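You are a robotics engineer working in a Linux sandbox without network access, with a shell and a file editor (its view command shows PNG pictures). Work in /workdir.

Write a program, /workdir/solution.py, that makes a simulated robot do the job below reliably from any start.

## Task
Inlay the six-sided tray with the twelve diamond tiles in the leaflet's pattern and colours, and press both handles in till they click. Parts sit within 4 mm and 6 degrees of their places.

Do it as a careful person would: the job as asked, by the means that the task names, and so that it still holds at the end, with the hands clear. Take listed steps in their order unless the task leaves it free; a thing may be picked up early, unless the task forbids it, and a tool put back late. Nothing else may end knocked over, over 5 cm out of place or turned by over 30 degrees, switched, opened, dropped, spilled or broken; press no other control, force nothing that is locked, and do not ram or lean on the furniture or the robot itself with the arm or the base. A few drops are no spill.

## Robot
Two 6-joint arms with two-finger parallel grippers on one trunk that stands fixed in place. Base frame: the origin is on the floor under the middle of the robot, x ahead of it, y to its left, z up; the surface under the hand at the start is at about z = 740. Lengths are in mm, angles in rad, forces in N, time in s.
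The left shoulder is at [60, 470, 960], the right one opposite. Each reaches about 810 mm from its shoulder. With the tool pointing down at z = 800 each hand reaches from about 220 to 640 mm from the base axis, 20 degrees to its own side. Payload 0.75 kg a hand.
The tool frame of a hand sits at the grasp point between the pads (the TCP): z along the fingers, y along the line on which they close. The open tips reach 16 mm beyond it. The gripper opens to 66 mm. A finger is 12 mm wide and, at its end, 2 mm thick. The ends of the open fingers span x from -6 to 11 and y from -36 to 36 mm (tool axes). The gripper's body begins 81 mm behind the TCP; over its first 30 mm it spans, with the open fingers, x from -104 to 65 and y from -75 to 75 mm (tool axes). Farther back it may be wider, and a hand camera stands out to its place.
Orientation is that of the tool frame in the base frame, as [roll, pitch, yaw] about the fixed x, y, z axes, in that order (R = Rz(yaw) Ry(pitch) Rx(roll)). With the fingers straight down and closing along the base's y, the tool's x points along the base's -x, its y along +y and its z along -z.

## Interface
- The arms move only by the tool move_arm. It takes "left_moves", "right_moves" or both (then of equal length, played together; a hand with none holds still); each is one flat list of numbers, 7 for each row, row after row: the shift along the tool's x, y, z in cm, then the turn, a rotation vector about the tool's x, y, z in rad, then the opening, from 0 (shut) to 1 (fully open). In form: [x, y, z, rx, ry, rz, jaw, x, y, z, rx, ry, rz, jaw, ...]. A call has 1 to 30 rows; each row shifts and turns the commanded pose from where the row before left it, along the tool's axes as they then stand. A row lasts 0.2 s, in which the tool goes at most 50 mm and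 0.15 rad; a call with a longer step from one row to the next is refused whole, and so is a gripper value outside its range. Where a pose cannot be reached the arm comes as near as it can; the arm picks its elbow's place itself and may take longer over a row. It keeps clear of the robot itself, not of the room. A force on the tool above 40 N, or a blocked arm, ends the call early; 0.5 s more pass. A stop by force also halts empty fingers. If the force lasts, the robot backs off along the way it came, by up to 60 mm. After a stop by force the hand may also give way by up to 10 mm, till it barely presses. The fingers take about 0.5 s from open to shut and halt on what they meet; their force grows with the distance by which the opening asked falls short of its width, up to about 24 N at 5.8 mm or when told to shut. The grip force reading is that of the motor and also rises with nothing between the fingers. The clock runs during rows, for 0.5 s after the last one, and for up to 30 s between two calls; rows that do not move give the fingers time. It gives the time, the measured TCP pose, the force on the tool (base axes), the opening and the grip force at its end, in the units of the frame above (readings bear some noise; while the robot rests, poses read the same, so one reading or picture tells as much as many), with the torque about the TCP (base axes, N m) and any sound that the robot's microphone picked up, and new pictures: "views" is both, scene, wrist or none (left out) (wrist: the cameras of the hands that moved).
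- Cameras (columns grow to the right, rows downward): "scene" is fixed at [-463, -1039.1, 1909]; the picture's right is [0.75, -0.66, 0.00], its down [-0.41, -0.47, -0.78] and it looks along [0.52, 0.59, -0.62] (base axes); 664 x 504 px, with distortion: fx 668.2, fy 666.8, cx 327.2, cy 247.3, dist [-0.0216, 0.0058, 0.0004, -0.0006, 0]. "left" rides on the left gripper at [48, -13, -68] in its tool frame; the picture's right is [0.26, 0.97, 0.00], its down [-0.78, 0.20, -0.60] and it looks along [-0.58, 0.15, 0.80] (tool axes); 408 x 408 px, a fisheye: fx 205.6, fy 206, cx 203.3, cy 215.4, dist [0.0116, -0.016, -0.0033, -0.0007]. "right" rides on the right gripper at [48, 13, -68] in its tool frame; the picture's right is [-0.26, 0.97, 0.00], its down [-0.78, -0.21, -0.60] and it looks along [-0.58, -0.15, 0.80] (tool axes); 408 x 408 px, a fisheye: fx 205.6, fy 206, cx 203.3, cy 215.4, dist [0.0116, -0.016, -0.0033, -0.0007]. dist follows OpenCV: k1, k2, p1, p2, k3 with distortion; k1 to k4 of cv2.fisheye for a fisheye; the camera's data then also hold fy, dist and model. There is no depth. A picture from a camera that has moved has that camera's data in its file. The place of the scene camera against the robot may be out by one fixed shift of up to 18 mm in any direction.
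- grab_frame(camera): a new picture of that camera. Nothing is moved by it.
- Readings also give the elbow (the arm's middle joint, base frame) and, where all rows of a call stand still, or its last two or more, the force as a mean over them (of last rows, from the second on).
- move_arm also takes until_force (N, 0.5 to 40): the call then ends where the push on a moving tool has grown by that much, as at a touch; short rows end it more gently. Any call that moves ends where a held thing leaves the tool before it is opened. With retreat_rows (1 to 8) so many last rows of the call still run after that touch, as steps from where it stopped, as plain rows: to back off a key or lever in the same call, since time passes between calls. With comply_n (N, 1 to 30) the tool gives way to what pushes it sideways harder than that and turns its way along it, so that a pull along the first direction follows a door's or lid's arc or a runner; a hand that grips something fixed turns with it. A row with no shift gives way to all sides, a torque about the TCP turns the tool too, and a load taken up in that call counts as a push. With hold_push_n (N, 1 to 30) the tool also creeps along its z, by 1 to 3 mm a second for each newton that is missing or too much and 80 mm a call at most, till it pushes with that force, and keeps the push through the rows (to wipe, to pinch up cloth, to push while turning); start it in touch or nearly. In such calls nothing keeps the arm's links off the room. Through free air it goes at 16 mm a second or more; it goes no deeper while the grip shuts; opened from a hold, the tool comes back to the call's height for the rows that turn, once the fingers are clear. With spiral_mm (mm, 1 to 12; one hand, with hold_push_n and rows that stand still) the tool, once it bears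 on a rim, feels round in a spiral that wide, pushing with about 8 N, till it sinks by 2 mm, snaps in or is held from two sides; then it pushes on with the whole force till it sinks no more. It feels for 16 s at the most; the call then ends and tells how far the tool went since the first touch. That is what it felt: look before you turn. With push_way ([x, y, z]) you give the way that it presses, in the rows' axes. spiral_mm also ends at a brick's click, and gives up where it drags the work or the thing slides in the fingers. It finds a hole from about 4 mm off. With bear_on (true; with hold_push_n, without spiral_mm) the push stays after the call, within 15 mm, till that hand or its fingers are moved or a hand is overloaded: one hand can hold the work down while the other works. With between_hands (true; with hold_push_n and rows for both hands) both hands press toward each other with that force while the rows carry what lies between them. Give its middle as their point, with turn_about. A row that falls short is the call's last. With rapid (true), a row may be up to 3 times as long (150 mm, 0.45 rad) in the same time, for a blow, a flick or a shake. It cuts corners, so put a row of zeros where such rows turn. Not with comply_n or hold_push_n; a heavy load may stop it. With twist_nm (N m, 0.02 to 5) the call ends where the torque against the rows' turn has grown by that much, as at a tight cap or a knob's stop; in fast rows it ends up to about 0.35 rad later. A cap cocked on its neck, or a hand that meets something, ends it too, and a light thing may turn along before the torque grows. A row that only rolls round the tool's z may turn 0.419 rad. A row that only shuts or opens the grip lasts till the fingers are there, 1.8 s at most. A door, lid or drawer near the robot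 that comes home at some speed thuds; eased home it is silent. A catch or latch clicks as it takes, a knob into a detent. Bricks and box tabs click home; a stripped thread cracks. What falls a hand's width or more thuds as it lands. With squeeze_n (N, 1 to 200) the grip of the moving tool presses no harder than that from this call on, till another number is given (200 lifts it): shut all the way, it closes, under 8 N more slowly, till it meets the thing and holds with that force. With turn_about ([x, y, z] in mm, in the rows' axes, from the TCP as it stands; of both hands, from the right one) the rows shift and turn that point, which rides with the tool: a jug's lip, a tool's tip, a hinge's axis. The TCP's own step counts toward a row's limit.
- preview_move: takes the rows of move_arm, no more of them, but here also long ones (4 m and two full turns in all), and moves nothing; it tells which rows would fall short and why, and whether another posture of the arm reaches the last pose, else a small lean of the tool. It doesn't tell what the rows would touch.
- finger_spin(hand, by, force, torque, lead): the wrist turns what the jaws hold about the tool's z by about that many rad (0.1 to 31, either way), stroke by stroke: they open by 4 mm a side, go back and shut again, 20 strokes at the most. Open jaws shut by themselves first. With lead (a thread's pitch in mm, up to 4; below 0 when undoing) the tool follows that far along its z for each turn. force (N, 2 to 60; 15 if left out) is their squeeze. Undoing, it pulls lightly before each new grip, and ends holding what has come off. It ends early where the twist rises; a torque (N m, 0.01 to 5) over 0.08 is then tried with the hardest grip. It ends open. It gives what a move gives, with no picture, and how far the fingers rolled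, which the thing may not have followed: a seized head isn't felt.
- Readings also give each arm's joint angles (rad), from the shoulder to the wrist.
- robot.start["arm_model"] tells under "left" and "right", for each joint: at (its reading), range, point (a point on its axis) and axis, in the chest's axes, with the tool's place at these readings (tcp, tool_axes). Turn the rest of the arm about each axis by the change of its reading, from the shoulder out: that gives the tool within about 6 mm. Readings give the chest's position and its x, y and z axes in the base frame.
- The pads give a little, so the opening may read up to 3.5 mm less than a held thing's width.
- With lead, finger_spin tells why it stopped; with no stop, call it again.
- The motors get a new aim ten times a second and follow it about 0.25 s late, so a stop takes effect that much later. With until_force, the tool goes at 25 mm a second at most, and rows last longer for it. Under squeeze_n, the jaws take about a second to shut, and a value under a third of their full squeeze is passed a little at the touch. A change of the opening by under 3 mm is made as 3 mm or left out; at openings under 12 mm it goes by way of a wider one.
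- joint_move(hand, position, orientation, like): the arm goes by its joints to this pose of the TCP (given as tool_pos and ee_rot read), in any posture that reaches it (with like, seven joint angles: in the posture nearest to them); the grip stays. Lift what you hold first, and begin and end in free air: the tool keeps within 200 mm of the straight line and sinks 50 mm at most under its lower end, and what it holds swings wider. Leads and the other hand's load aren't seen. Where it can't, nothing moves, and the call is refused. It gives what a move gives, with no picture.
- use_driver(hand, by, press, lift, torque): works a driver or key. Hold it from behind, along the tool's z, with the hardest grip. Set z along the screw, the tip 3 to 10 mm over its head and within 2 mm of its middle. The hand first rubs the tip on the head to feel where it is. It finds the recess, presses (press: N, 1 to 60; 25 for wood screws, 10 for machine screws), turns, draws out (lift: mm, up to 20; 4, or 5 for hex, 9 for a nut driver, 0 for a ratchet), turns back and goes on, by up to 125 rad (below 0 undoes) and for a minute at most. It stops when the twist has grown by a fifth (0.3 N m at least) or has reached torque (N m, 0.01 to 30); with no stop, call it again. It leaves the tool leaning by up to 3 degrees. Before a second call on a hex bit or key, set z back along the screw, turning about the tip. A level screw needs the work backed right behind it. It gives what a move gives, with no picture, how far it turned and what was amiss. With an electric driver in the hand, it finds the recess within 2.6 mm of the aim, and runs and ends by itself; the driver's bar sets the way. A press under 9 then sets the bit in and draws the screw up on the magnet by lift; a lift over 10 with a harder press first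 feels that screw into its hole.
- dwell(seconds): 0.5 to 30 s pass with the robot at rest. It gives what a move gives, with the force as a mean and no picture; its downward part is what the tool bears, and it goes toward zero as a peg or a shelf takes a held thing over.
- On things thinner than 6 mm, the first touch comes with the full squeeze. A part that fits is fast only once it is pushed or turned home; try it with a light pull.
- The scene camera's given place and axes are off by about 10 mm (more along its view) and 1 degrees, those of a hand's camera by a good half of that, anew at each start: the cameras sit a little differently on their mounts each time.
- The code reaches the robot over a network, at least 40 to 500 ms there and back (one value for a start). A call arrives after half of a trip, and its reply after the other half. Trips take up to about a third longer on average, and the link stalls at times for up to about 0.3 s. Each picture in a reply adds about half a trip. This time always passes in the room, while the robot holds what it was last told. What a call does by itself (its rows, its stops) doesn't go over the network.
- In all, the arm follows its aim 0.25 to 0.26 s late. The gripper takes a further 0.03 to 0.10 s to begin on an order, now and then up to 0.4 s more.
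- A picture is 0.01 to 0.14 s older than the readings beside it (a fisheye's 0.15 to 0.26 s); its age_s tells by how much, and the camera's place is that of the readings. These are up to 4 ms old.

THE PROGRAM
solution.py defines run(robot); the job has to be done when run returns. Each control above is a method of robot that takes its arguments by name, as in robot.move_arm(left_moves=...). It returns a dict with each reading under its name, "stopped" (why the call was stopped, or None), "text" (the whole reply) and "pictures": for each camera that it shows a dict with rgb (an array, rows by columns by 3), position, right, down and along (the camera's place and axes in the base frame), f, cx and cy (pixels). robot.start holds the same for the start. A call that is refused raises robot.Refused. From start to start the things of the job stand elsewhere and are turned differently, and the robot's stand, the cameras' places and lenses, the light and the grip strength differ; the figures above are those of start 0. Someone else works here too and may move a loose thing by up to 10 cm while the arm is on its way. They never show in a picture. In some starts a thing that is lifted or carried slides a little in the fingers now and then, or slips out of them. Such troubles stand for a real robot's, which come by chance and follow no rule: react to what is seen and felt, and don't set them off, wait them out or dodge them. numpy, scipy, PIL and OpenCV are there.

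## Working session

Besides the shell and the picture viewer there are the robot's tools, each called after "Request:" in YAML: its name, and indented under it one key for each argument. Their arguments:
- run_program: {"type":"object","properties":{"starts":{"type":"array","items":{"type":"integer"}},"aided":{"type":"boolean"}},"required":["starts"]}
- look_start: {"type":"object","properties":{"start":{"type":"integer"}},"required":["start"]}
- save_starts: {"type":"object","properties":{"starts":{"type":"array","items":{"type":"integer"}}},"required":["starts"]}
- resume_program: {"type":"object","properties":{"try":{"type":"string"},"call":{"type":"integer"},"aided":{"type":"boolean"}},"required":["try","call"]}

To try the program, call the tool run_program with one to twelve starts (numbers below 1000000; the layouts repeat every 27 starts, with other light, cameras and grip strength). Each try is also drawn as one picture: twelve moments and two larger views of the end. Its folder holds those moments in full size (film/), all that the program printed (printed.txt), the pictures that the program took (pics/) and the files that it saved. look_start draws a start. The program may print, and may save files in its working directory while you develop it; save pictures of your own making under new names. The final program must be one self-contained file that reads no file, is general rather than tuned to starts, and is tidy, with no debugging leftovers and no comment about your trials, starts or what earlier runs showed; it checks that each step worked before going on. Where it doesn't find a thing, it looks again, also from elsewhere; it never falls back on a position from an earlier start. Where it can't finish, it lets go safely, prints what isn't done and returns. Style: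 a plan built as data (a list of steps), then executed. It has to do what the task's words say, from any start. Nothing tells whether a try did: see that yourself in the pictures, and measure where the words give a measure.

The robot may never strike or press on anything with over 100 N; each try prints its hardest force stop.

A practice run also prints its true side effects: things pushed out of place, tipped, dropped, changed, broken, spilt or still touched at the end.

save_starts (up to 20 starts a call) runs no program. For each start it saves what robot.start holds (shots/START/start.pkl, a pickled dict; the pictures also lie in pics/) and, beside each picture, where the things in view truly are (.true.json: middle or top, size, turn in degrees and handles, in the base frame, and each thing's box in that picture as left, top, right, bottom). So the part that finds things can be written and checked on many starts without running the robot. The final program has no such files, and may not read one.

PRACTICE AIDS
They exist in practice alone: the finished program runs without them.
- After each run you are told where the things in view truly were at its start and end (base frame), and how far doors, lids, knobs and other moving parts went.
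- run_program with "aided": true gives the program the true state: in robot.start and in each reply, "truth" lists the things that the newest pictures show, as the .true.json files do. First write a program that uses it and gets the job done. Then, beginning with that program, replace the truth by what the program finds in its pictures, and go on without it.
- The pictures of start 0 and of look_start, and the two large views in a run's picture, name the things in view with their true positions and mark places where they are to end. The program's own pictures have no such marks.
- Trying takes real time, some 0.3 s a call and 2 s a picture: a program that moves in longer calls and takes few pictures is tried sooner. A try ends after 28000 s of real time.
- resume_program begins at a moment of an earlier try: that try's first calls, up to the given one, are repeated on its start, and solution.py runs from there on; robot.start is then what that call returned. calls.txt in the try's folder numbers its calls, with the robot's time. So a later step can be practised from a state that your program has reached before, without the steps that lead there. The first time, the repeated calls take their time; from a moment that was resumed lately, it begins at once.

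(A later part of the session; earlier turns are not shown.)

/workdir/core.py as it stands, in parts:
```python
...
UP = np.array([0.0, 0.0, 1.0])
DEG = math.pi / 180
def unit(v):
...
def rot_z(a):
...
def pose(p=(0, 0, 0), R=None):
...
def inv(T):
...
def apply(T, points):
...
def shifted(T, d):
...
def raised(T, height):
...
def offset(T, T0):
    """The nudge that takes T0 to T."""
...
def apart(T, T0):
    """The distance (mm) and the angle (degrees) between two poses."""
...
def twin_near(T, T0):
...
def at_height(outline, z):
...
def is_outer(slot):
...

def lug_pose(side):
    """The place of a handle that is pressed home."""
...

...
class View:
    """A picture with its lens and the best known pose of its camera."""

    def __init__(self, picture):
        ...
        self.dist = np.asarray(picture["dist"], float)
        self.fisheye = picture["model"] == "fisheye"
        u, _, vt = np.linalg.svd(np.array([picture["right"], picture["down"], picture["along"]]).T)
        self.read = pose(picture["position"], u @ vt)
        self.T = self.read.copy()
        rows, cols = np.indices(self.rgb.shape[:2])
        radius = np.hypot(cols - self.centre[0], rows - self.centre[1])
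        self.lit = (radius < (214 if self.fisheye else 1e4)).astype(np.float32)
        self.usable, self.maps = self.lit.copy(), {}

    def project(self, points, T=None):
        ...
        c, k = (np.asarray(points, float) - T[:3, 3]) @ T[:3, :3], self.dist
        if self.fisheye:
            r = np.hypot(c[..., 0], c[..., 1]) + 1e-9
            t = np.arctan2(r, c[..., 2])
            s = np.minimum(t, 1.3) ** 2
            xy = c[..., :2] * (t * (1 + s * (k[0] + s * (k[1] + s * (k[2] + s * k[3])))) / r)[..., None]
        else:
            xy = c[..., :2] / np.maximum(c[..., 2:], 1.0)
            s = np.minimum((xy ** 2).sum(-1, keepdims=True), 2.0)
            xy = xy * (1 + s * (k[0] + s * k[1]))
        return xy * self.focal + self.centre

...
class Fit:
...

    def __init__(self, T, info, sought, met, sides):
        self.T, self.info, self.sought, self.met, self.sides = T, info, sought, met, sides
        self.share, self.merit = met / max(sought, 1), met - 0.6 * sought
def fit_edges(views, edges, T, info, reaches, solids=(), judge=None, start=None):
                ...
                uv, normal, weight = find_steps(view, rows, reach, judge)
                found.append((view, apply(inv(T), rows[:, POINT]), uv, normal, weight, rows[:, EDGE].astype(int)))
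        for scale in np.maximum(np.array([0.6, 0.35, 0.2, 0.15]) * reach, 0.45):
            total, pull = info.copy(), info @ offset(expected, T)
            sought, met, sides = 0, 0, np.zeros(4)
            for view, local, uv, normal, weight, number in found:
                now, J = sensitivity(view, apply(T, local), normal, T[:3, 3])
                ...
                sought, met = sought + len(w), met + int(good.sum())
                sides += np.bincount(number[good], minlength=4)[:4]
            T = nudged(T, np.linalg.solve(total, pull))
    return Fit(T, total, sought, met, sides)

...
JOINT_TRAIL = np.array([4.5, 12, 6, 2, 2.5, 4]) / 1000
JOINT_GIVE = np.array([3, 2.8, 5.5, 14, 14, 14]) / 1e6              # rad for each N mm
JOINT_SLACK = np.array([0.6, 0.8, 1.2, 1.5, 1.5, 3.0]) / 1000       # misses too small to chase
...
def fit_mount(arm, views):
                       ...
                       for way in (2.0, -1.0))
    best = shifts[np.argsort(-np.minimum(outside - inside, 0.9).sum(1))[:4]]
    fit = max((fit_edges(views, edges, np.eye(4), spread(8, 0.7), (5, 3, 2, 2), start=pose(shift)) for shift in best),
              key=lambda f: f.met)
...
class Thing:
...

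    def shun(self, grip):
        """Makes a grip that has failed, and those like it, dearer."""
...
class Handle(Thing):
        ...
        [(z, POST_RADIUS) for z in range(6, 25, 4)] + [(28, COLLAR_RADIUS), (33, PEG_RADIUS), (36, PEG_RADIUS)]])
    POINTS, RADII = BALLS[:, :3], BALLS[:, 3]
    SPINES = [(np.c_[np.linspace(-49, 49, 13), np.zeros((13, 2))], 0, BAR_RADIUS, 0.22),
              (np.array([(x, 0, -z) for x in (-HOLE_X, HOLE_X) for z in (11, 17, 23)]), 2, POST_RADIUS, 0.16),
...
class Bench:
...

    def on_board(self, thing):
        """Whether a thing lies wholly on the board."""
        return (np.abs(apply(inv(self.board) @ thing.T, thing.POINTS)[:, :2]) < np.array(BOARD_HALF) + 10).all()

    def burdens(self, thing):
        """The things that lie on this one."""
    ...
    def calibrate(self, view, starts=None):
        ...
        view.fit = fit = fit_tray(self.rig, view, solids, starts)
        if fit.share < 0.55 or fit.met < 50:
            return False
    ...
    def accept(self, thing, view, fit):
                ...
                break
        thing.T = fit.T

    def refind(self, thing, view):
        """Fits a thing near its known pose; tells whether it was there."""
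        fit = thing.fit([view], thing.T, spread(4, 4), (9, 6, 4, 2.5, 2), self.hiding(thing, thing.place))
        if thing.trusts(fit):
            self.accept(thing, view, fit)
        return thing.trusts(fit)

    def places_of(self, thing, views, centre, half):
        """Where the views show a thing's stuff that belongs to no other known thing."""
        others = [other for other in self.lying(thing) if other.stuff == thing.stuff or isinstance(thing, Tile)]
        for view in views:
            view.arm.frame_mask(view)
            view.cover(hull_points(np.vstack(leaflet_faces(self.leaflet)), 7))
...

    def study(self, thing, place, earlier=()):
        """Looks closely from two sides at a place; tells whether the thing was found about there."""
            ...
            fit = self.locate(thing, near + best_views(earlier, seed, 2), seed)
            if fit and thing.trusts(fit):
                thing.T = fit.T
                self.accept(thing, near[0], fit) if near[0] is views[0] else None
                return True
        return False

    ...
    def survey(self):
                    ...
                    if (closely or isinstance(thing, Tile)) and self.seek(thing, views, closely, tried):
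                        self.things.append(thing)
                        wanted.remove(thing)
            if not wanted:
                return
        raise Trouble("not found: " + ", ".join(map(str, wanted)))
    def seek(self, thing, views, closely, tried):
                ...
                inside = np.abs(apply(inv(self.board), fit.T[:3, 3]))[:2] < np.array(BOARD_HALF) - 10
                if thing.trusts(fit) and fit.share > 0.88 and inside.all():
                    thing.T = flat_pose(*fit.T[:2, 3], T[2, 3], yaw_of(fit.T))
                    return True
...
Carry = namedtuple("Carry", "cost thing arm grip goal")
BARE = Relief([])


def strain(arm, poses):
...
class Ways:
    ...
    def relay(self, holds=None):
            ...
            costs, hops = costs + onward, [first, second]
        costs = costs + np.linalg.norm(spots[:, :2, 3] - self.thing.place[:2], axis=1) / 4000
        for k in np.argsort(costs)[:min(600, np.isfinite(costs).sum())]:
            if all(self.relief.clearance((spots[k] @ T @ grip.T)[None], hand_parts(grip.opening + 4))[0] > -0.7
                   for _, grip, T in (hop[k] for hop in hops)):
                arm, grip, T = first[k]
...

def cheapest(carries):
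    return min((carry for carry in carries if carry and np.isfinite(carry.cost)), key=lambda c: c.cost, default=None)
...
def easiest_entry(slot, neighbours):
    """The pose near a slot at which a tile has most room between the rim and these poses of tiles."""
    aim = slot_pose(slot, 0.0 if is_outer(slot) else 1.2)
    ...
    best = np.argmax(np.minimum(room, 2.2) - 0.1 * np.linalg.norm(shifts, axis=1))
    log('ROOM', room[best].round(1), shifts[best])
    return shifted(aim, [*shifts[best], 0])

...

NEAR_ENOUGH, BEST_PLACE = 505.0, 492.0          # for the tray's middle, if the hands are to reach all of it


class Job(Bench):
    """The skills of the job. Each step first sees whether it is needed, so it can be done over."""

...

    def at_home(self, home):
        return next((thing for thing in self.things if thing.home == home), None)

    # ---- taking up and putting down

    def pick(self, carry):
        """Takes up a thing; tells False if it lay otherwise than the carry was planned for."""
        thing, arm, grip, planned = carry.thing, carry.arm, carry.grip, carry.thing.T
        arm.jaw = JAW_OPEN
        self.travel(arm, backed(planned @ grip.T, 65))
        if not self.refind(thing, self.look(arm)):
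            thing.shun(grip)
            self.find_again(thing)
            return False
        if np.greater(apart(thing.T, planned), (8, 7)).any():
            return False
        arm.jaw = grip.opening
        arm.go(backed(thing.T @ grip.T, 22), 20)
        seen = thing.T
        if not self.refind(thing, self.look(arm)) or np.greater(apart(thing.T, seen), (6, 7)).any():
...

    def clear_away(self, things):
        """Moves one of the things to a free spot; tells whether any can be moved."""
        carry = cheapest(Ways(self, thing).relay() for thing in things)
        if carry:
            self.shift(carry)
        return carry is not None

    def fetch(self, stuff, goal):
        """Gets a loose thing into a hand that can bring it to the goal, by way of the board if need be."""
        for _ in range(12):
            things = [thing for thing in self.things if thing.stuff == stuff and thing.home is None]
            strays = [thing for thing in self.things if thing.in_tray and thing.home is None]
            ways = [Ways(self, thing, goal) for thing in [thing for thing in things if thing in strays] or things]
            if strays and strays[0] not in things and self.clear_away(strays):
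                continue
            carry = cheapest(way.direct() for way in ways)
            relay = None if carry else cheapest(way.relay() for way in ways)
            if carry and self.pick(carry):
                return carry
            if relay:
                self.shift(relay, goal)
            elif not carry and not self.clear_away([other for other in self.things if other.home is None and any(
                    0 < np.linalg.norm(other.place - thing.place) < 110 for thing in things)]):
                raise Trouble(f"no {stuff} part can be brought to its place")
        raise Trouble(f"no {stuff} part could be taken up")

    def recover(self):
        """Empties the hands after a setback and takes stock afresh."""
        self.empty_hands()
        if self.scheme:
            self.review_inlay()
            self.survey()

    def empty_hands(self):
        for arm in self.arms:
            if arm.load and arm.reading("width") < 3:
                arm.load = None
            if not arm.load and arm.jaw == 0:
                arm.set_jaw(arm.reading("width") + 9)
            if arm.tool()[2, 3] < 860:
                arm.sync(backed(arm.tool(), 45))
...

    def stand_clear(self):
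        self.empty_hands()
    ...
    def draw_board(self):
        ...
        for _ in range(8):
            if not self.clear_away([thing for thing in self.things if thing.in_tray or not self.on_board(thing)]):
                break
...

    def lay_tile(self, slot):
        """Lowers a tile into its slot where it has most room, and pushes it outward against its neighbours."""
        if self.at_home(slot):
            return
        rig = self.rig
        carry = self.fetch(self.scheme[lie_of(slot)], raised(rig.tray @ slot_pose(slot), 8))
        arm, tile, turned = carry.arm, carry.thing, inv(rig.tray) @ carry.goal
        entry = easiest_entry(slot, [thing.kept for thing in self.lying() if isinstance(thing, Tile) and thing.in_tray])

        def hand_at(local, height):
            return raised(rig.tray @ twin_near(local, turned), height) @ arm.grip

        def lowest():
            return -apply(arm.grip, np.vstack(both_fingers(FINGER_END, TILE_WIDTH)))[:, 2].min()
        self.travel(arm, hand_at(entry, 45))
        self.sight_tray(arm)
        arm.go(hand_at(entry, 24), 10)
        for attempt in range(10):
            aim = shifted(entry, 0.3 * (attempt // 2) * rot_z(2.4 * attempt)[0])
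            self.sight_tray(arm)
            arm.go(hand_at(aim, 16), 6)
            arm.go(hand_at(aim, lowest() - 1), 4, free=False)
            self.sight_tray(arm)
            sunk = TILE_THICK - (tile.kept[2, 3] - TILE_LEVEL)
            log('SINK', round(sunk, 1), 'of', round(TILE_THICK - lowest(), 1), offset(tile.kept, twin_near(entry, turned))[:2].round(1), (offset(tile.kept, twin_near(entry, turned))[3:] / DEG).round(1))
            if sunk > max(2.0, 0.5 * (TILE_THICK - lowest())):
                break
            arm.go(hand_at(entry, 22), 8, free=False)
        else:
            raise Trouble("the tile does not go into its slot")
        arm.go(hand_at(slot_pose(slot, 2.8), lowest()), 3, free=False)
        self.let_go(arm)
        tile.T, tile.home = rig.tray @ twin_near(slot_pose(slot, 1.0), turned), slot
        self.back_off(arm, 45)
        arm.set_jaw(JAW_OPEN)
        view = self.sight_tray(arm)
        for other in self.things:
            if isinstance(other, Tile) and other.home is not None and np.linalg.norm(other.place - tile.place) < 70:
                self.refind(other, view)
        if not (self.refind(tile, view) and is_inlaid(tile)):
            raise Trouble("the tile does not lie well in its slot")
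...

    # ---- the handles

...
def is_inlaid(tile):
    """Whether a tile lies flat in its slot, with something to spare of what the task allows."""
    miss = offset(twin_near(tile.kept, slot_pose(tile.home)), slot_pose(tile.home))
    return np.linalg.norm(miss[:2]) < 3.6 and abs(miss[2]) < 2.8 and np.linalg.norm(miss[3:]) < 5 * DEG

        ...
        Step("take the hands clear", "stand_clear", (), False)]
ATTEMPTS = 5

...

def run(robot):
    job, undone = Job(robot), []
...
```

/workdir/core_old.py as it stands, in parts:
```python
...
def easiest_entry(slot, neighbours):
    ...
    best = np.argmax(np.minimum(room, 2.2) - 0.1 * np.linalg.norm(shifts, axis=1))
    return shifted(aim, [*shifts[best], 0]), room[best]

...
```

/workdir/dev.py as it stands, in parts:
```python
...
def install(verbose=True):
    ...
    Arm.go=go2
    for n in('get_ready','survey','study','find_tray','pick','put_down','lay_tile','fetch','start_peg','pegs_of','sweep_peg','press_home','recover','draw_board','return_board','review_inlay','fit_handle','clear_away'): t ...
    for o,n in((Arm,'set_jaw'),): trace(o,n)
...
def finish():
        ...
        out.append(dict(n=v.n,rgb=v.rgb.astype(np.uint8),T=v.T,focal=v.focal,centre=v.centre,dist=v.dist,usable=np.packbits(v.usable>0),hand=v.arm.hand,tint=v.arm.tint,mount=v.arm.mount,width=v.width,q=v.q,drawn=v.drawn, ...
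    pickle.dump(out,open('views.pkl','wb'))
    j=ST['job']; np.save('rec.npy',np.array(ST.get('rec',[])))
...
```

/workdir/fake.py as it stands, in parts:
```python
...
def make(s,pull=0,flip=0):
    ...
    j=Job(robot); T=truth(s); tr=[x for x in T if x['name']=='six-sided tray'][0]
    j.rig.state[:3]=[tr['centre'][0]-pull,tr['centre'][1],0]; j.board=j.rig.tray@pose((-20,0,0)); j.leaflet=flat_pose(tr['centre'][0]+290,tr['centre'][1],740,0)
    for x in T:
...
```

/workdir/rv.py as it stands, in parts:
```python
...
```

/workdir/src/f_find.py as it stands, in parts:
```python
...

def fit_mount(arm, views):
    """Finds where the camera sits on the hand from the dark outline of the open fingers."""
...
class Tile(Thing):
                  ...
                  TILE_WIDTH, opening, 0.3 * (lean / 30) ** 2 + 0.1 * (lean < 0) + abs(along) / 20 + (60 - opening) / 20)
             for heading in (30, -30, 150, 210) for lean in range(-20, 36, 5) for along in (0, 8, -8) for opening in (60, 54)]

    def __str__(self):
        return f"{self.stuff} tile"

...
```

```bash
cd /workdir; cp -r src src_v25 && python - <<'E'
import re
def sub(path,old,new,count=1):
    s=open(path).read(); assert s.count(old)>=1,(path,old); open(path,'w').write(s.replace(old,new) if count==0 else s.replace(old,new,count))
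# --- arm
sub('src/e_arm.py','np.array([3, 2.8, 5.5, 14, 14, 14]) / 1e6 ','np.array([14, 3.5, 5, 12.5, 11, 30]) / 1e6')
# --- mount
sub('src/f_find.py','''    best = shifts[np.argsort(-np.minimum(outside - inside, 0.9).sum(1))[:4]]
''','''    rating = np.minimum(outside - inside, 0.9).sum(1)
    best = [shifts[np.argmax(rating - 99 * (shifts[:, 2] != depth))] for depth in np.unique(shifts[:, 2])[::2]]
''')
# --- view: fisheye only
sub('src/d_vision.py','''        self.fisheye = picture["model"] == "fisheye"
        u, _, vt = np.linalg.svd(np.array([picture["right"], picture["down"], picture["along"]]).T)
        self.read = pose(picture["position"], u @ vt)
        self.T = self.read.copy()
        rows, cols = np.indices(self.rgb.shape[:2])
        radius = np.hypot(cols - self.centre[0], rows - self.centre[1])
        self.lit = (radius < (214 if self.fisheye else 1e4)).astype(np.float32)
        self.usable, self.maps = self.lit.copy(), {}
''','''        rows, cols = np.indices(self.rgb.shape[:2])
        self.lit = (np.hypot(cols - self.centre[0], rows - self.centre[1]) < 214).astype(np.float32)
        self.T, self.usable, self.maps = np.eye(4), self.lit.copy(), {}
''')
sub('src/d_vision.py','''        if self.fisheye:
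            r = np.hypot(c[..., 0], c[..., 1]) + 1e-9
            t = np.arctan2(r, c[..., 2])
            s = np.minimum(t, 1.3) ** 2
            xy = c[..., :2] * (t * (1 + s * (k[0] + s * (k[1] + s * (k[2] + s * k[3])))) / r)[..., None]
        else:
            xy = c[..., :2] / np.maximum(c[..., 2:], 1.0)
            s = np.minimum((xy ** 2).sum(-1, keepdims=True), 2.0)
            xy = xy * (1 + s * (k[0] + s * k[1]))
''','''        r = np.hypot(c[..., 0], c[..., 1]) + 1e-9
        t = np.arctan2(r, c[..., 2])
        s = np.minimum(t, 1.3) ** 2
        xy = c[..., :2] * (t * (1 + s * (k[0] + s * (k[1] + s * (k[2] + s * k[3])))) / r)[..., None]
''')
sub('src/d_vision.py','"""A picture with its lens and the best known pose of its camera."""','"""A picture from a hand\'s fisheye camera, with the best known pose of that camera."""')
sub('src/d_vision.py','''info, sought, met, sides):
        self.T, self.info, self.sought, self.met, self.sides = T, info, sought, met, sides''','''info, sought, met):
        self.T, self.info, self.sought, self.met = T, info, sought, met''')
sub('src/d_vision.py','uv, normal, weight, rows[:, EDGE].astype(int)))','uv, normal, weight))')
sub('src/d_vision.py','sought, met, sides = 0, 0, np.zeros(4)','sought, met = 0, 0')
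sub('src/d_vision.py','normal, weight, number in found','normal, weight in found')
sub('src/d_vision.py','''                sides += np.bincount(number[good], minlength=4)[:4]
''','')
sub('src/d_vision.py','Fit(T, total, sought, met, sides)','Fit(T, total, sought, met)')

# --- bench
sub('src/g_bench.py','''    def on_board(self, thing):
        """Whether a thing lies wholly on the board."""
        return (np.abs(apply(inv(self.board) @ thing.T, thing.POINTS)[:, :2]) < np.array(BOARD_HALF) + 10).all()

''','''    def at_home(self, home):
        return next((thing for thing in self.things if thing.home == home), None)

    def slot_near(self, tile, shift, turn):
        """The free slot of its colour that a tile is this near to; an inner one counts once it is walled in."""
        for slot in SLOTS:
            if (self.scheme[lie_of(slot)] == tile.stuff and self.at_home(slot) in (None, tile)
                    and np.less(apart(twin_near(tile.kept, slot_pose(slot)), slot_pose(slot)), (shift, turn)).all()
                    and (is_outer(slot) or all(self.at_home(other) for other in neighbours_of(slot)[:2]))):
                return slot
        return None

    def note_home(self, thing):
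        """A tile that lies flat on the tray's floor about in a slot belongs there from now on."""
        if isinstance(thing, Tile):
            flat = thing.in_tray and abs(thing.kept[2, 3] - TILE_LEVEL) < 3.5 and thing.kept[2, 2] > math.cos(6 * DEG)
            thing.home = self.slot_near(thing, 15, 20) if flat else None

''')
sub('src/g_bench.py','if fit.share < 0.55 or fit.met < 50:','if fit.share < 0.45 or fit.met < 45:')
sub('src/g_bench.py','''        thing.T = fit.T

    def refind''','''        thing.T = fit.T
        self.note_home(thing)

    def refind''')
sub('src/g_bench.py','''        if thing.trusts(fit):
            self.accept(thing, view, fit)
        return thing.trusts(fit)
''','''        there = thing.trusts(fit) and thing.shows(view, fit.T)
        if there:
            self.accept(thing, view, fit)
        return there
''')
sub('src/g_bench.py','''        others = [other for other in self.lying(thing) if other.stuff == thing.stuff or isinstance(thing, Tile)]
''','''        others = [other for other in self.lying(thing)
                  if other.stuff == thing.stuff or isinstance(thing, Tile) and other.home is None]
''')
sub('src/g_bench.py','''            if fit and thing.trusts(fit):
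                thing.T = fit.T
                self.accept(thing, near[0], fit) if near[0] is views[0] else None
                return True
''','''            if fit and thing.trusts(fit) and self.is_new(thing, fit.T):
                thing.T = fit.T
                if near[0] is views[0]:
                    self.accept(thing, near[0], fit)
                return True
''')
sub('src/g_bench.py','''    def study(self''','''    def is_new(self, thing, T):
        """Whether a thing found at this pose is not just another, known one."""
        return all(type(other) is not type(thing) or apart(T, other.T)[0] > 8 for other in self.lying(thing))

    def study(self''')
sub('src/g_bench.py','''                        self.things.append(thing)
                        wanted.remove(thing)
''','''                        self.things.append(thing)
                        self.note_home(thing)
                        wanted.remove(thing)
''')
sub('src/g_bench.py','''                if thing.trusts(fit) and fit.share > 0.88 and inside.all():
''','''                if fit.met >= 50 and fit.share > 0.88 and inside.all() and self.is_new(thing, fit.T):
''')
sub('src/f_find.py','''    def shun(self, grip):''','''    def shows(self, view, T):
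        """Whether the view has the thing's colour at this pose."""
        return agreement([view], self.stuff, apply(T, self.INSIDE)[None])[0] > -0.3

    def on_table(self):
        return (apply(self.T, self.POINTS)[:, 2] - self.RADII).min() < (TABLE_TOP + BOARD_TOP) / 2

    def shun(self, grip):''')
sub('src/f_find.py','''    POINTS, RADII = BALLS[:, :3], BALLS[:, 3]
''','''    POINTS, RADII, INSIDE = BALLS[:, :3], BALLS[:, 3], BALLS[:24, :3]
''')
sub('src/c_shapes.py','''def lug_pose(side):''','''def neighbours_of(slot):
    """The slots that share a side with this one; those of an inner slot begin with the two outer ones."""
    return [other for turn in (30, 60)[:1 if is_outer(slot) else 2] for other in SLOTS if abs((other - slot + 180) % 360 - 180) == turn]


def lug_pose(side):''')

# --- plan
sub('src/h_plan.py','''        costs = costs + np.linalg.norm(spots[:, :2, 3] - self.thing.place[:2], axis=1) / 4000
''','''        costs = costs + np.linalg.norm(spots[:, :2, 3] - self.thing.place[:2], axis=1) / 4000
        for other in self.bench.lying(self.thing):
            costs = costs + 0.5 * np.exp((60 - np.linalg.norm(spots[:, :2, 3] - other.place[:2], axis=1)) / 25)
''')
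sub('src/h_plan.py','''def cheapest(carries):''','''def best_shove(bench, tile, way):
    """How to push a tile most nearly this way: an arm, its shut hand beside the tile, and the push's direction."""
    poses = np.array([tile.T @ grip.T @ pose((0, side * (TILE_WIDTH / 2 + STANDOFF), 0))
                      for grip in tile.GRIPS if grip.opening == 60 for side in (1, -1)])
    ways = unit(poses[:, :3, 1] * [1, 1, 0] * np.tile([-1, 1], len(poses) // 2)[:, None])
    costs = np.repeat([grip.cost for grip in tile.GRIPS if grip.opening == 60], 2) - 3 * ways @ unit(way)
    costs[(bench.relief(tile).clearance(poses, hand_parts(0)) < 0) | (ways @ unit(way) < 0.3)] = np.inf
    costs = np.array([costs + np.maximum(strain(arm, poses), strain(arm, pose(45 * UP) @ poses)) for arm in bench.arms])
    if np.isinf(costs.min()):
        raise Trouble(f"there is no room to push the {tile}")
    best = costs.min(0).argmin()
    return bench.arms[costs[:, best].argmin()], poses[best], ways[best]


def cheapest(carries):''')
sub('src/h_plan.py','BARE = Relief([])\n','BARE = Relief([])\nSTANDOFF, TOUCH = 9.0, 4.2          # of the shut fingers\' middle from a tile\'s side: before a push, and in it\n')
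sub('src/h_plan.py','''    """The pose near a slot at which a tile has most room between the rim and these poses of tiles."""''','''    """The pose near a slot at which a tile has most room between the rim and these poses of tiles, and that room."""''')
sub('src/h_plan.py','''    log('ROOM', room[best].round(1), shifts[best])
    return shifted(aim, [*shifts[best], 0])''','''    return shifted(aim, [*shifts[best], 0]), room[best]''')

s=open('src/i_job.py').read()
a=s.index('    def at_home(self, home):'); b=s.index('    # ---- taking up and putting down')
s=s[:a]+s[b:]
a=s.index('    def clear_away(self'); b=s.index('    def stand_clear(self')
s=s[:a]+'''    def clear_away(self, things):
        """Moves one of the things to a free spot; tells whether any can be moved."""
        carry = cheapest(Ways(self, thing).relay() for thing in things)
        if carry and self.shift(carry):
            carry.thing.mishaps += 0.3
        return carry is not None

    def fetch(self, stuff, goal):
        """Gets a loose thing into a hand that can bring it to the goal, by way of the board if need be."""
        for _ in range(12):
            loose = [thing for thing in self.things if thing.home is None]
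            things = [thing for thing in loose if thing.stuff == stuff]
            if self.clear_away([thing for thing in loose if thing.in_tray and thing not in things]):
                continue
            ways = [Ways(self, thing, goal) for thing in [thing for thing in things if thing.in_tray] or things]
            carry = cheapest(way.direct() for way in ways)
            relay = None if carry else cheapest(way.relay() for way in ways)
            if carry and self.pick(carry):
                return carry
            if relay:
                self.shift(relay, goal)
            elif not carry and not self.clear_away([other for other in loose if any(
                    0 < np.linalg.norm(other.place - way.thing.place) < 110 for way in ways)]):
                raise Trouble(f"no {stuff} part can be brought to its place")
        raise Trouble(f"no {stuff} part could be taken up")

    def empty_hands(self):
        for arm in self.arms:
            if arm.load and arm.reading("width") < 3:
                arm.load = None
            if not arm.load and arm.jaw == 0:
                arm.set_jaw(arm.reading("width") + 9)
            if arm.tool()[2, 3] < 840:
                self.back_off(arm) if arm.synced else arm.sync(backed(arm.tool(), 45))
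            if arm.load:
                self.put_down(arm, margin=4.0)

    def take_stock(self):
        """Finds the loose things afresh and sees whether the laid tiles have stayed where they were."""
        if self.scheme:
            self.survey()
            self.review_inlay()

'''+s[b:]
s=s.replace("thing.in_tray or not self.on_board(thing)","thing.in_tray or thing.on_table()")
a=s.index('    def lay_tile(self'); b=s.index('    # ---- the handles')
s=s[:a]+'''    def lay_tile(self, slot):
        """Has a tile of the leaflet's colour lie well in this slot."""
        self.tidy_tray()
        if not self.at_home(slot):
            self.make_room(slot)
            self.set_tile(slot)
            self.tidy_tray()
        if not self.at_home(slot):
            raise Trouble("the tile does not lie flat in its slot")

    def entry(self, slot):
        return easiest_entry(slot, [thing.kept for thing in self.things if thing.home in SLOTS])

    def set_tile(self, slot):
        """Lowers a tile into its slot where it has most room, and pushes it outward against its neighbours."""
        rig = self.rig
        carry = self.fetch(self.scheme[lie_of(slot)], raised(rig.tray @ slot_pose(slot), 8))
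        arm, tile, turned = carry.arm, carry.thing, inv(rig.tray) @ carry.goal
        entry, room = self.entry(slot)
        log('ROOM', round(room, 1), offset(entry, slot_pose(slot))[:2].round(1))

        def hand_at(local, height):
            return raised(rig.tray @ twin_near(local, turned), height) @ arm.grip

        def lowest():
            return -apply(arm.grip, np.vstack(both_fingers(FINGER_END, TILE_WIDTH)))[:, 2].min()
        self.travel(arm, hand_at(entry, 50))
        self.sight_tray(arm)
        arm.go(hand_at(entry, 24), 10)
        for attempt in range(8):
            aim = shifted(entry, 0.35 * (attempt // 2) * rot_z(2.4 * attempt)[0])
            self.look(arm)
            arm.go(hand_at(aim, 16), 6)
            arm.go(hand_at(aim, lowest() - 1), 4, free=False)
            self.look(arm)
            sunk = TILE_THICK - (tile.kept[2, 3] - TILE_LEVEL)
            log('SINK', round(sunk, 1), 'of', round(TILE_THICK - lowest(), 1), offset(tile.kept, twin_near(entry, turned))[:2].round(1), (offset(tile.kept, twin_near(entry, turned))[3:] / DEG).round(1))
            if sunk > max(2.0, 0.5 * (TILE_THICK - lowest())):
                break
            arm.go(hand_at(entry, 22), 8, free=False)
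        else:
            raise Trouble("the tile does not go into its slot")
        for turn in (30, -30) if is_outer(slot) else (0,):
            push = SEATING_FORCE * (rig.tray[:3, :3] @ rot_z((slot + turn) * DEG))[:, 0]
            arm.go(hand_at(slot_pose(slot, SEATED), lowest() + 1), 3, free=False, push=push)
        arm.go(arm.tool(), free=False)
        self.let_go(arm)
        tile.T = rig.tray @ twin_near(slot_pose(slot, SEATED), turned)
        self.look_over(arm, tile)

    def look_over(self, arm, tile):
        """Takes the hand up from a tile in the tray and sees how that and its neighbours now lie."""
        self.back_off(arm, 50)
        arm.set_jaw(JAW_OPEN)
        view = self.sight_tray(arm)
        for other in self.lying(tile):
            if other.home in SLOTS and np.linalg.norm(other.place - tile.place) < 70:
                self.refind(other, view)
        if not self.refind(tile, view):
            tile.home = None
            self.find_again(tile)
            self.note_home(tile)

    def sight_tray(self, arm):
        view = self.look(arm)
        if not view.has_tray:
            raise Trouble("the tray cannot be made out")
        return view

    def shove(self, tile, slot, way=None):
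        """Pushes a tile toward its slot's outer end with the shut fingers, by the side that suits best."""
        def lack():
            return (self.rig.tray @ slot_pose(slot, SEATED))[:3, 3] - tile.place
        arm, T, way = best_shove(self, tile, lack() * [1, 1, 0] if way is None else way)
        beside, arm.jaw = inv(tile.T) @ T, JAW_OPEN
        self.travel(arm, backed(T, 55))
        if not self.refind(tile, self.look(arm)):
            raise Trouble(f"a {tile} does not lie as it did")
        arm.set_jaw(0)
        T = tile.T @ twin_near(beside, beside)
        if arm.go(T, 6, free=False, via=[backed(T, 15)])[2] > -3:
            T = shifted(T, (lack() @ way + STANDOFF - TOUCH) * way)
            arm.go(T, 2, free=False)
            arm.go(T, 2, free=False, push=SEATING_FORCE * way)
            arm.go(shifted(arm.tool(), -3 * way), 3, free=False)
        self.look_over(arm, tile)

    def tidy_tray(self):
        """Pushes the tiles that are nearly in their slots right into them."""
        for tile in [thing for thing in self.things if isinstance(thing, Tile) and thing.in_tray]:
            for _ in range(4):
                slot = self.slot_near(tile, 25, 30)
                if slot is None or is_inlaid(tile) or tile.home is None and Ways(self, tile).relay():
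                    break
                self.shove(tile, slot)

    def make_room(self, slot):
        """Pushes the neighbours of a slot that is too narrow away from it, the worst first."""
        def outward(tile):
            normals = at_height(side_normals(outline_of(tile.kept)), 0)
            return normals[np.argmax(normals @ (tile.kept - slot_pose(slot))[:3, 3])]
        tiles = [self.at_home(other) for other in neighbours_of(slot) if self.at_home(other)]
        for tile in sorted(tiles, key=lambda tile: outward(tile) @ (tile.kept - slot_pose(tile.home))[:3, 3]):
            if self.entry(slot)[1] < LEAST_SLACK and tile.home is not None:
                self.shove(tile, tile.home, self.rig.tray[:3, :3] @ outward(tile))

    def review_inlay(self):
        """Looks over the laid tiles, and seeks those afresh that no view shows lying well in their slots."""
        doubtful = [thing for thing in self.things if thing.home in SLOTS and not self.burdens(thing)]
        for arm, heading in itertools.product(self.arms, (-45, 0)):
            if doubtful:
                view = self.look_at(arm, apply(self.rig.tray, [-15, 15 * arm.side, RIM_TOP]), 165, heading=heading * arm.side * DEG)
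                doubtful = [tile for tile in doubtful if not (view.has_tray and self.refind(tile, view) and is_inlaid(tile))]
        for tile in doubtful:
            tile.home = None
        if doubtful:
            self.survey()

    def check_inlay(self):
        """Looks over the whole pattern and makes good what is amiss."""
        self.review_inlay()
        for slot in SLOTS:
            self.lay_tile(slot)
        if not all(is_inlaid(self.at_home(slot)) for slot in SLOTS):
            raise Trouble("a tile lies askew")

'''+s[b:]
s=s.replace('''    miss = offset(twin_near(tile.kept, slot_pose(tile.home)), slot_pose(tile.home))
    return np.linalg.norm(miss[:2]) < 3.6''','''    if tile is None or tile.home is None:
        return False
    miss = offset(twin_near(tile.kept, slot_pose(tile.home)), slot_pose(tile.home))
    return np.linalg.norm(miss[:2]) < 3.4''')
s=s.replace("T = tile.T @ twin_near(beside, beside)","T = tile.T @ beside")
s=s.replace('''all of it

''','''all of it
SEATED, SEATING_FORCE = 0.9, 2.5                # how far outward of its slot's middle a tile bears on its neighbours
LEAST_SLACK = 0.7                               # on each side of a tile that is to go into its slot

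''',1)
a=s.index('ATTEMPTS = 5'); b=s.index('def run(robot)')
s=s[:a]+'''RECOVERY = [Step("empty the hands", "empty_hands", (), True), Step("take stock", "take_stock", (), False)]
ATTEMPTS = 6


def works(job, step):
    try:
        getattr(job, step.skill)(*step.arguments)
    except Trouble as trouble:
        print(f"{step.name}: {trouble}")
        return False
    return True


def carry_out(job, step):
    """Tries a step till it has worked, and recovers from each setback; tells whether it did."""
    for _ in range(ATTEMPTS):
        if works(job, step):
            return True
        for remedy in RECOVERY:
            any(works(job, remedy) for _ in range(3 if remedy.vital else 1))
    return False


'''+s[b:]
open('src/i_job.py','w').write(s)
sub('dev.py',"'recover','draw_board'","'take_stock','shove','set_tile','draw_board'")
sub('fake.py'," j.board=j.rig.tray@pose((-20,0,0));","")
E
./build.sh; python -c "
import core
print([core.neighbours_of(s) for s in (0,180,30,-150)])"; cat solution.py
```

```text
[[30, -30], [150, -150], [60, 0, -30, 90], [180, -120, -90, 150]]
import sys; sys.path.insert(0,'/workdir')
from dev import *
run=wrapped(full)
```

```bash
cd /workdir; python - <<'E'
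def sub(path,old,new,count=1):
    s=open(path).read(); assert s.count(old)>=1,(path,old); open(path,'w').write(s.replace(old,new) if count==0 else s.replace(old,new,count))
sub('src/g_bench.py','''    def note_home(self, thing):
        """A tile that lies flat on the tray's floor about in a slot belongs there from now on."""
        if isinstance(thing, Tile):
            flat = thing.in_tray and abs(thing.kept[2, 3] - TILE_LEVEL) < 3.5 and thing.kept[2, 2] > math.cos(6 * DEG)
            thing.home = self.slot_near(thing, 15, 20) if flat else None
''','''    def tiles_in_tray(self):
        """The tiles in the tray, the outermost first."""
        tiles = [thing for thing in self.lying() if isinstance(thing, Tile) and thing.in_tray]
        return sorted(tiles, key=lambda tile: -np.linalg.norm(tile.kept[:2, 3]))

    def note_homes(self):
        """A tile that lies flat on the tray's floor, about in a slot, belongs there."""
        for tile in self.tiles_in_tray():
            flat = abs(tile.kept[2, 3] - TILE_LEVEL) < 3.5 and tile.kept[2, 2] > math.cos(6 * DEG)
            tile.home = self.slot_near(tile, 15, 20) if flat else None
''')
sub('src/g_bench.py','self.note_home(thing)','self.note_homes()',0)
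sub('src/i_job.py','self.note_home(tile)','self.note_homes()',0)
sub('src/h_plan.py','''        raise Trouble(f"there is no room to push the {tile}")
''','''        return None
''')
sub('src/h_plan.py','''"""How to push a tile most nearly this way: an arm, its shut hand beside the tile, and the push's direction."""''','''"""How to push a tile about this way, if there is room: an arm, its shut hand beside the tile, the direction."""''')
sub('src/i_job.py','''        arm, T, way = best_shove(self, tile, lack() * [1, 1, 0] if way is None else way)
''','''        shove = best_shove(self, tile, lack() * [1, 1, 0] if way is None else way)
        if shove is None or tile.shoves >= 8:
            return
        arm, T, way = shove
        tile.shoves += 1
''')
sub('src/i_job.py','for tile in [thing for thing in self.things if isinstance(thing, Tile) and thing.in_tray]:','for tile in self.tiles_in_tray():')
sub('src/f_find.py','''    def __str__(self):
        return f"{self.stuff} tile"''','''    shoves = 0

    def __str__(self):
        return f"{self.stuff} tile"''')
sub('src/f_find.py','''(60, 54)]

    shoves''','''(60, 54)]
    shoves''')
s=open('src/i_job.py').read()
a=s.index('    def take_stock(self'); b=s.index('    def stand_clear(self')
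s=s[:a]+s[b:]
s=s.replace('''RECOVERY = [Step("empty the hands", "empty_hands", (), True), Step("take stock", "take_stock", (), False)]''','''RECOVERY = [Step("empty the hands", "empty_hands", (), True),
            Step("find the loose things again", "survey", (), False),
            Step("look over the laid tiles", "review_inlay", (), False)]''')
s=s.replace("for remedy in RECOVERY:","for remedy in RECOVERY[:1] if step.vital else RECOVERY:")
open('src/i_job.py','w').write(s)
sub('dev.py',"'take_stock',","")
E
./build.sh; cat > t18.py <<'E'
from rv import *
import pickle,glob,time
for f in sorted(glob.glob('runs/*/views.pkl'))[-22:]:
    V=pickle.load(open(f,'rb'))
    if len(V)<6 or 'fit_mount' not in open(f.replace('views.pkl','log.txt')).read(): continue
    o=[]
    for ks in((0,1,2),(3,4,5)):
        views=[mkview(V[k]) for k in ks]; arm=views[0].arm; arm.frame=lambda v:None; t=time.time()
        fit=fit_mount(arm,views); o.append(f"{fit.met} {fit.T[:3,3].round(1)} {time.time()-t:.1f}s")
    print(f[5:17],*o)
E
python t18.py | sort -k2 -u | head -20
```

```text
011_start20/ 300 [-0.7 -0.6 -1. ] 0.3s 292 [-2.1 -1.2  7.6] 0.3s
025_start21/ 302 [-3.7 -3.5 -5.8] 0.4s 272 [-0.2  0.2 -3.1] 0.3s
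022_start20/ 303 [-0.7 -0.6 -1. ] 0.3s 292 [-2.1 -1.2  7.6] 0.3s
021_start20/ 303 [-0.7 -0.6 -1. ] 0.3s 293 [-2.1 -1.2  7.6] 0.4s
012_start10/ 304 [  2.4  -4.7 -11.8] 0.3s 295 [ 3.1  5.  -3. ] 0.3s
024_start20/ 304 [-0.7 -0.6 -1. ] 0.4s 292 [-2.1 -1.2  7.6] 0.2s
012_start9/v 304 [-6.   2.7 12. ] 0.3s 293 [0.6 4.4 4.5] 0.2s
017_start9/v 304 [-6.   2.7 12. ] 0.3s 294 [0.6 4.5 4.5] 0.3s
020_start9/v 304 [-6.   2.7 12. ] 0.3s 297 [0.6 4.5 4.5] 0.3s
018_start9/v 304 [-6.   2.7 12. ] 0.3s 299 [0.6 4.4 4.5] 0.3s
024_start9/v 305 [-6.   2.7 12. ] 0.3s 294 [0.6 4.4 4.5] 0.3s
019_start9/v 305 [-6.   2.7 12. ] 0.3s 295 [0.6 4.5 4.5] 0.2s
022_start9/v 305 [-6.   2.7 12. ] 0.3s 296 [0.6 4.4 4.5] 0.3s
023_start9/v 305 [-6.   2.7 12. ] 0.4s 294 [0.6 4.4 4.5] 0.4s
```

Request:
run_program:
  starts: [21,20]
  aided: true

```text
start 21: the program ran to its end; ended at 1692 s after 723 calls; force stops 0; side effects: none; picture: runs/026_start21/film.png
truly, at the start (base frame, mm): cream diamond tile middle [400.0, 257.0, 761.0], turned -86.0 degrees; cream diamond tile middle [620.0, -186.0, 761.0], turned -125.0 degrees; cream diamond tile middle [488.0, 428.0, 761.0], turned -96.0 degrees; cream diamond tile middle [498.0, -327.0, 761.0], turned -93.0 degrees; green diamond tile middle [488.0, -207.0, 761.0], turned -95.0 degrees; green diamond tile middle [595.0, 219.0, 761.0], turned -168.0 degrees; green diamond tile middle [586.0, -327.0, 761.0], turned -93.0 degrees; green diamond tile middle [385.0, 422.0, 761.0], turned -6.0 degrees; blue diamond tile middle [586.0, 377.0, 761.0], turned -88.0 degrees; blue diamond tile middle [370.0, -219.0, 761.0], turned 146.0 degrees; blue diamond tile middle [488.0, 257.0, 761.0], turned -86.0 degrees; blue diamond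 tile middle [368.0, -390.0, 761.0], turned -125.0 degrees; brass handle middle [660.0, 355.0, 781.0], turned 0.0 degrees; brass handle middle [692.0, -391.0, 762.0], turned 94.0 degrees; six-sided tray middle [545.0, 25.0, 765.0], turned -90.0 degrees; inlay carrying board middle [525.0, 25.0, 753.0], turned -90.0 degrees
truly, at the end (base frame, mm): cream diamond tile middle [383.0, 259.0, 761.0], turned -86.0 degrees; cream diamond tile middle [605.0, -183.0, 761.0], turned -125.0 degrees; cream diamond tile middle [471.0, 430.0, 761.0], turned -96.0 degrees; cream diamond tile middle [484.0, -325.0, 761.0], turned -92.0 degrees; green diamond tile middle [473.0, -205.0, 761.0], turned -94.0 degrees; green diamond tile middle [578.0, 221.0, 761.0], turned -167.0 degrees; green diamond tile middle [572.0, -324.0, 761.0], turned -92.0 degrees; green diamond tile middle [368.0, 424.0, 761.0], turned -6.0 degrees; blue diamond tile middle [569.0, 379.0, 761.0], turned -88.0 degrees; blue diamond tile middle [355.0, -218.0, 761.0], turned 146.0 degrees; blue diamond tile middle [382.0, 102.0, 761.0], turned -90.0 degrees; blue diamond tile middle [355.0, -389.0, 761.0], turned -124.0 degrees; brass handle middle [642.0, 357.0, 781.0], turned 0.0 degrees; brass handle middle [401.0, -60.0, 762.0], turned -150.0 degrees; inlay carrying board middle [507.0, 28.0, 753.0], turned -90.0 degrees; six-sided tray middle [528.0, 27.0, 765.0], turned -90.0 degrees
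bring the tray within reach: a move was stopped: stopped in row 7 (left hand): the arm was blocked; the commanded pose is now the measured one
bring the tray within reach: the tray's rim was missed
bring the tray within reach: the tray's rim was missed
bring the tray within reach: the tray's rim was missed
bring the tray within reach: the tray's rim was missed
bring the tray within reach: the tray's rim was missed
lay the tile at 60 degrees: the tray cannot be made out
lay the tile at 60 degrees: the tile does not go into its slot
lay the tile at 60 degrees: the tray cannot be made out
lay the tile at 60 degrees: the tile does not go into its slot
lay the tile at 60 degrees: the tile does not go into its slot
lay the tile at 60 degrees: the tile does not go into its slot
UNDONE ['bring the tray within reach', 'lay the tile at 60 degrees']

start 20: the program ran to its end; ended at 2412 s after 924 calls; force stops 0; side effects: none; picture: runs/026_start20/film.png
truly, at the start (base frame, mm): cream diamond tile middle [350.0, 257.0, 761.0], turned -86.0 degrees; cream diamond tile middle [560.0, -173.0, 761.0], turned -90.0 degrees; cream diamond tile middle [448.0, 377.0, 761.0], turned -88.0 degrees; cream diamond tile middle [448.0, -327.0, 761.0], turned -93.0 degrees; green diamond tile middle [438.0, -207.0, 761.0], turned -95.0 degrees; green diamond tile middle [522.0, 421.0, 761.0], turned 94.0 degrees; green diamond tile middle [576.0, -400.0, 761.0], turned 3.0 degrees; green diamond tile middle [339.0, 380.0, 761.0], turned 7.0 degrees; blue diamond tile middle [633.0, 446.0, 761.0], turned 18.0 degrees; blue diamond tile middle [350.0, -207.0, 761.0], turned -93.0 degrees; blue diamond tile middle [438.0, 257.0, 761.0], turned -86.0 degrees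; blue diamond tile middle [333.0, -364.0, 761.0], turned -100.0 degrees; brass handle middle [715.0, 317.0, 747.0], turned -10.0 degrees; brass handle middle [610.0, -305.0, 781.0], turned 0.0 degrees; six-sided tray middle [495.0, 25.0, 765.0], turned -90.0 degrees; inlay carrying board middle [475.0, 25.0, 753.0], turned -90.0 degrees
truly, at the end (base frame, mm): cream diamond tile middle [579.0, 25.0, 769.0], turned 90.0 degrees; cream diamond tile middle [495.0, -24.0, 769.0], turned 89.0 degrees; cream diamond tile middle [410.0, 26.0, 769.0], turned 89.0 degrees; cream diamond tile middle [496.0, 74.0, 769.0], turned 90.0 degrees; green diamond tile middle [537.0, -48.0, 769.0], turned 30.0 degrees; green diamond tile middle [453.0, 99.0, 769.0], turned 30.0 degrees; green diamond tile middle [454.0, 2.0, 769.0], turned 29.0 degrees; green diamond tile middle [538.0, 50.0, 769.0], turned -149.0 degrees; blue diamond tile middle [537.0, 1.0, 769.0], turned -30.0 degrees; blue diamond tile middle [452.0, -47.0, 769.0], turned -31.0 degrees; blue diamond tile middle [538.0, 99.0, 769.0], turned 150.0 degrees; blue diamond tile middle [453.0, 51.0, 769.0], turned 150.0 degrees; brass handle middle [495.0, 150.0, 789.0], turned -90.0 degrees; brass handle middle [494.0, -99.0, 789.0], turned 90.0 degrees
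lay the tile at -90 degrees: the cream tile cannot be made out in the fingers
lay the tile at -90 degrees: the cream tile cannot be made out in the fingers
empty the hands: a move was stopped: stopped in row 12 (right hand): the held thing left the tool; the commanded pose is now the measured one
lay the tile at 150 degrees: a pose is beyond the right arm's reach
lay the tile at 150 degrees: a pose is beyond the right arm's reach
press the left handle in: the tray cannot be made out
press the left handle in: the handle has turned too far in the fingers
press the right handle in: the handle does not stand on its lug
press the right handle in: the handle does not stand on its lug
DONE []
```

```bash
cd /workdir; grep -n "" runs/026_start21/log.txt | sed -n 25,110p | grep -v "< relay\|study\|locate" | cut -d: -f2- | cut -c1-170 | head -64
```

```text
102 CHECKPOINT draw_board call 43
102 > draw_board 
102  > clear_away  []
102  < clear_away  = False 
110   tray view20 100 127 [-0.7 -0.9  1. ] [ 0.17 -0.03 -0.26]
114   go L (441.1,54.0,783.9 y-120.1 t5.0) miss [ 0.  -0.9  0.3] [ 0.   0.1 -0. ] F [-0.2, -0.2, 0.8]
115  < set_jaw L 0 = 14.60 
118   go L (429.0,54.9,783.0 y-120.3 t4.9) miss [-10.9  -0.6   0.1] [ 0.9  1.3 -0.7] F [12.4, -10.4, -2.6]
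120   go L (427.9,54.4,783.0 y-120.3 t4.9) miss [-11.5  -1.   -0. ] [ 1.1  1.4 -0.8] F [20.2, -12.2, -5.5] push [-5.  0.  0.]
123   go L (427.4,54.1,783.0 y-120.3 t4.9) miss [-9.3 -2.1 -0.8] [ 0.7  1.1 -0.6] F [17.9, -6.3, -4.3] push [-10.   0.   0.]
125   go L (424.7,53.2,782.4 y-120.3 t4.9) miss [-8.9 -3.5 -1. ] [ 0.6  1.  -0.6] F [24.5, -7.7, 0.7] push [-14.   0.   0.]
127   go L (421.6,51.9,782.1 y-120.3 t4.9) miss [-5.1 -4.2 -1.3] [ 0.   0.5 -0.5] F [23.8, -2.3, 1.3] push [-18.   0.   0.]
130 STOP stopped in row 7 (left hand): the arm was blocked; the commanded pose is now the measured one
130 ! draw_board Trouble('a move was stopped: stopped in row 7 (left hand): the arm was blocked; the commanded pose is now the measured one')
131 < set_jaw L 23.60 = 23.80 
132 > survey 
148   tray view23 265 436 [-1.7  2.6 -0. ] [0.36 0.28 0.12]
157   tray view24 91 199 [-3.7  2.4  0. ] [0.07 0.36 0.31]
165   tray view26 206 394 [-1.6  2.5 -0.1] [0.33 0.23 0.16]
179    tray view29 127 199 [-5.6  3.7 -2. ] [-0.37  0.48  0.66]
183    tray view30 363 447 [-2.4  6.8 -2.3] [0.28 0.69 0.54]
203 > review_inlay 
203 > draw_board 
203  > clear_away  [brass(676.5,-373.5,765.4 y-169.5 t70.4)]
203   > pick  <0.73 brass(676.5,-373.5,765.4 y-169.5 t70.4) R w12/24 c0.13 tool-tilt23 ->(382.1,-73.0,766.7 y-75.6 t89.0)>
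215     refind view35 brass(677.4,-372.4,765.6 y-168.7 t67.6) True (161, 205) [0.8 1.1 0.2] [2.7 1.6 0.4]
218     refind view36 brass(677.6,-373.3,765.7 y-168.7 t68.2) True (109, 153) [ 0.2 -0.9  0.2] [-0.6 -0.1  0.1]
220     go R (674.1,-379.7,780.2 y3.8 t24.3) miss [-0.4  0.2  0.1] [ 0.1 -0.  -0.1] F [-3.0, 0.8, 2.0]
222     go R (673.6,-376.7,777.4 y3.8 t24.3) miss [-1.8  1.5 -1.5] [0.2 0.3 0.3] F [3.8, -0.8, 3.1]
223    < set_jaw R 16.00 = 16.20 
225     go R (673.6,-376.7,770.3 y3.8 t24.3) miss [-2.7  1.  -7.3] [0.  0.6 0.4] F [-2.8, -1.6, 6.0]
227    < set_jaw R 0 = 11.80 
230   < pick  = True 
231    grip view37 shift(tool) [ 0.5 -0.3  0.6] turn [-0.4  0.3 -0. ] [(100, 133), (98, 130), (95, 131), (98, 131)] w 11.8
231   > put_down  R None
241     go R (383.9,-76.6,773.1 y120.1 t20.5) miss [-0.6 -1.1 -2.2] [-0.3  0.2 -0. ] F [-1.7, -2.3, 2.1]
242    < set_jaw R 20.80 = 20.70 
245  < clear_away  = True [1.1s]
245  > clear_away  []
245  < clear_away  = False 
257   tray view38 74 124 [-1.1  1.2  1.1] [ 0.32 -0.09  0.24]
260   go L (438.3,53.9,783.9 y-120.6 t5.0) miss [-2.2  2.2 -7.3] [ 0.5  0.5 -0. ] F [0.8, -0.5, 5.6]
261  < set_jaw L 0 = 0.00 
261 ! draw_board Trouble("the tray's rim was missed")
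263 < set_jaw L 9.00 = 10.10 
265 > survey 
271   tray view39 141 280 [-1.4  1.1 -0.2] [ 0.   -0.04 -0.1 ]
280   tray view41 261 435 [ 0.3  0.8 -0.2] [0.11 0.03 0.15]
290   tray view42 75 127 [2.2 0.6 0.9] [ 0.09 -0.15 -0.18]
298   tray view44 210 396 [ 0.5 -0.4 -0.3] [-0.19 -0.09  0.11]
305    tray view45 149 224 [-1.9  0.8 -1.8] [-0.26  0.2   0.25]
309    tray view46 370 448 [-0.6  2.4 -1.7] [0.02 0.36 0.17]
333    tray view51 162 339 [-0.3 -1.3 -2.4] [-0.44  0.33 -0.06]
337    tray view52 271 329 [-1.2  2.1 -1. ] [0.09 0.42 0.31]
337 > review_inlay 
337 > draw_board 
337  > clear_away  []
```

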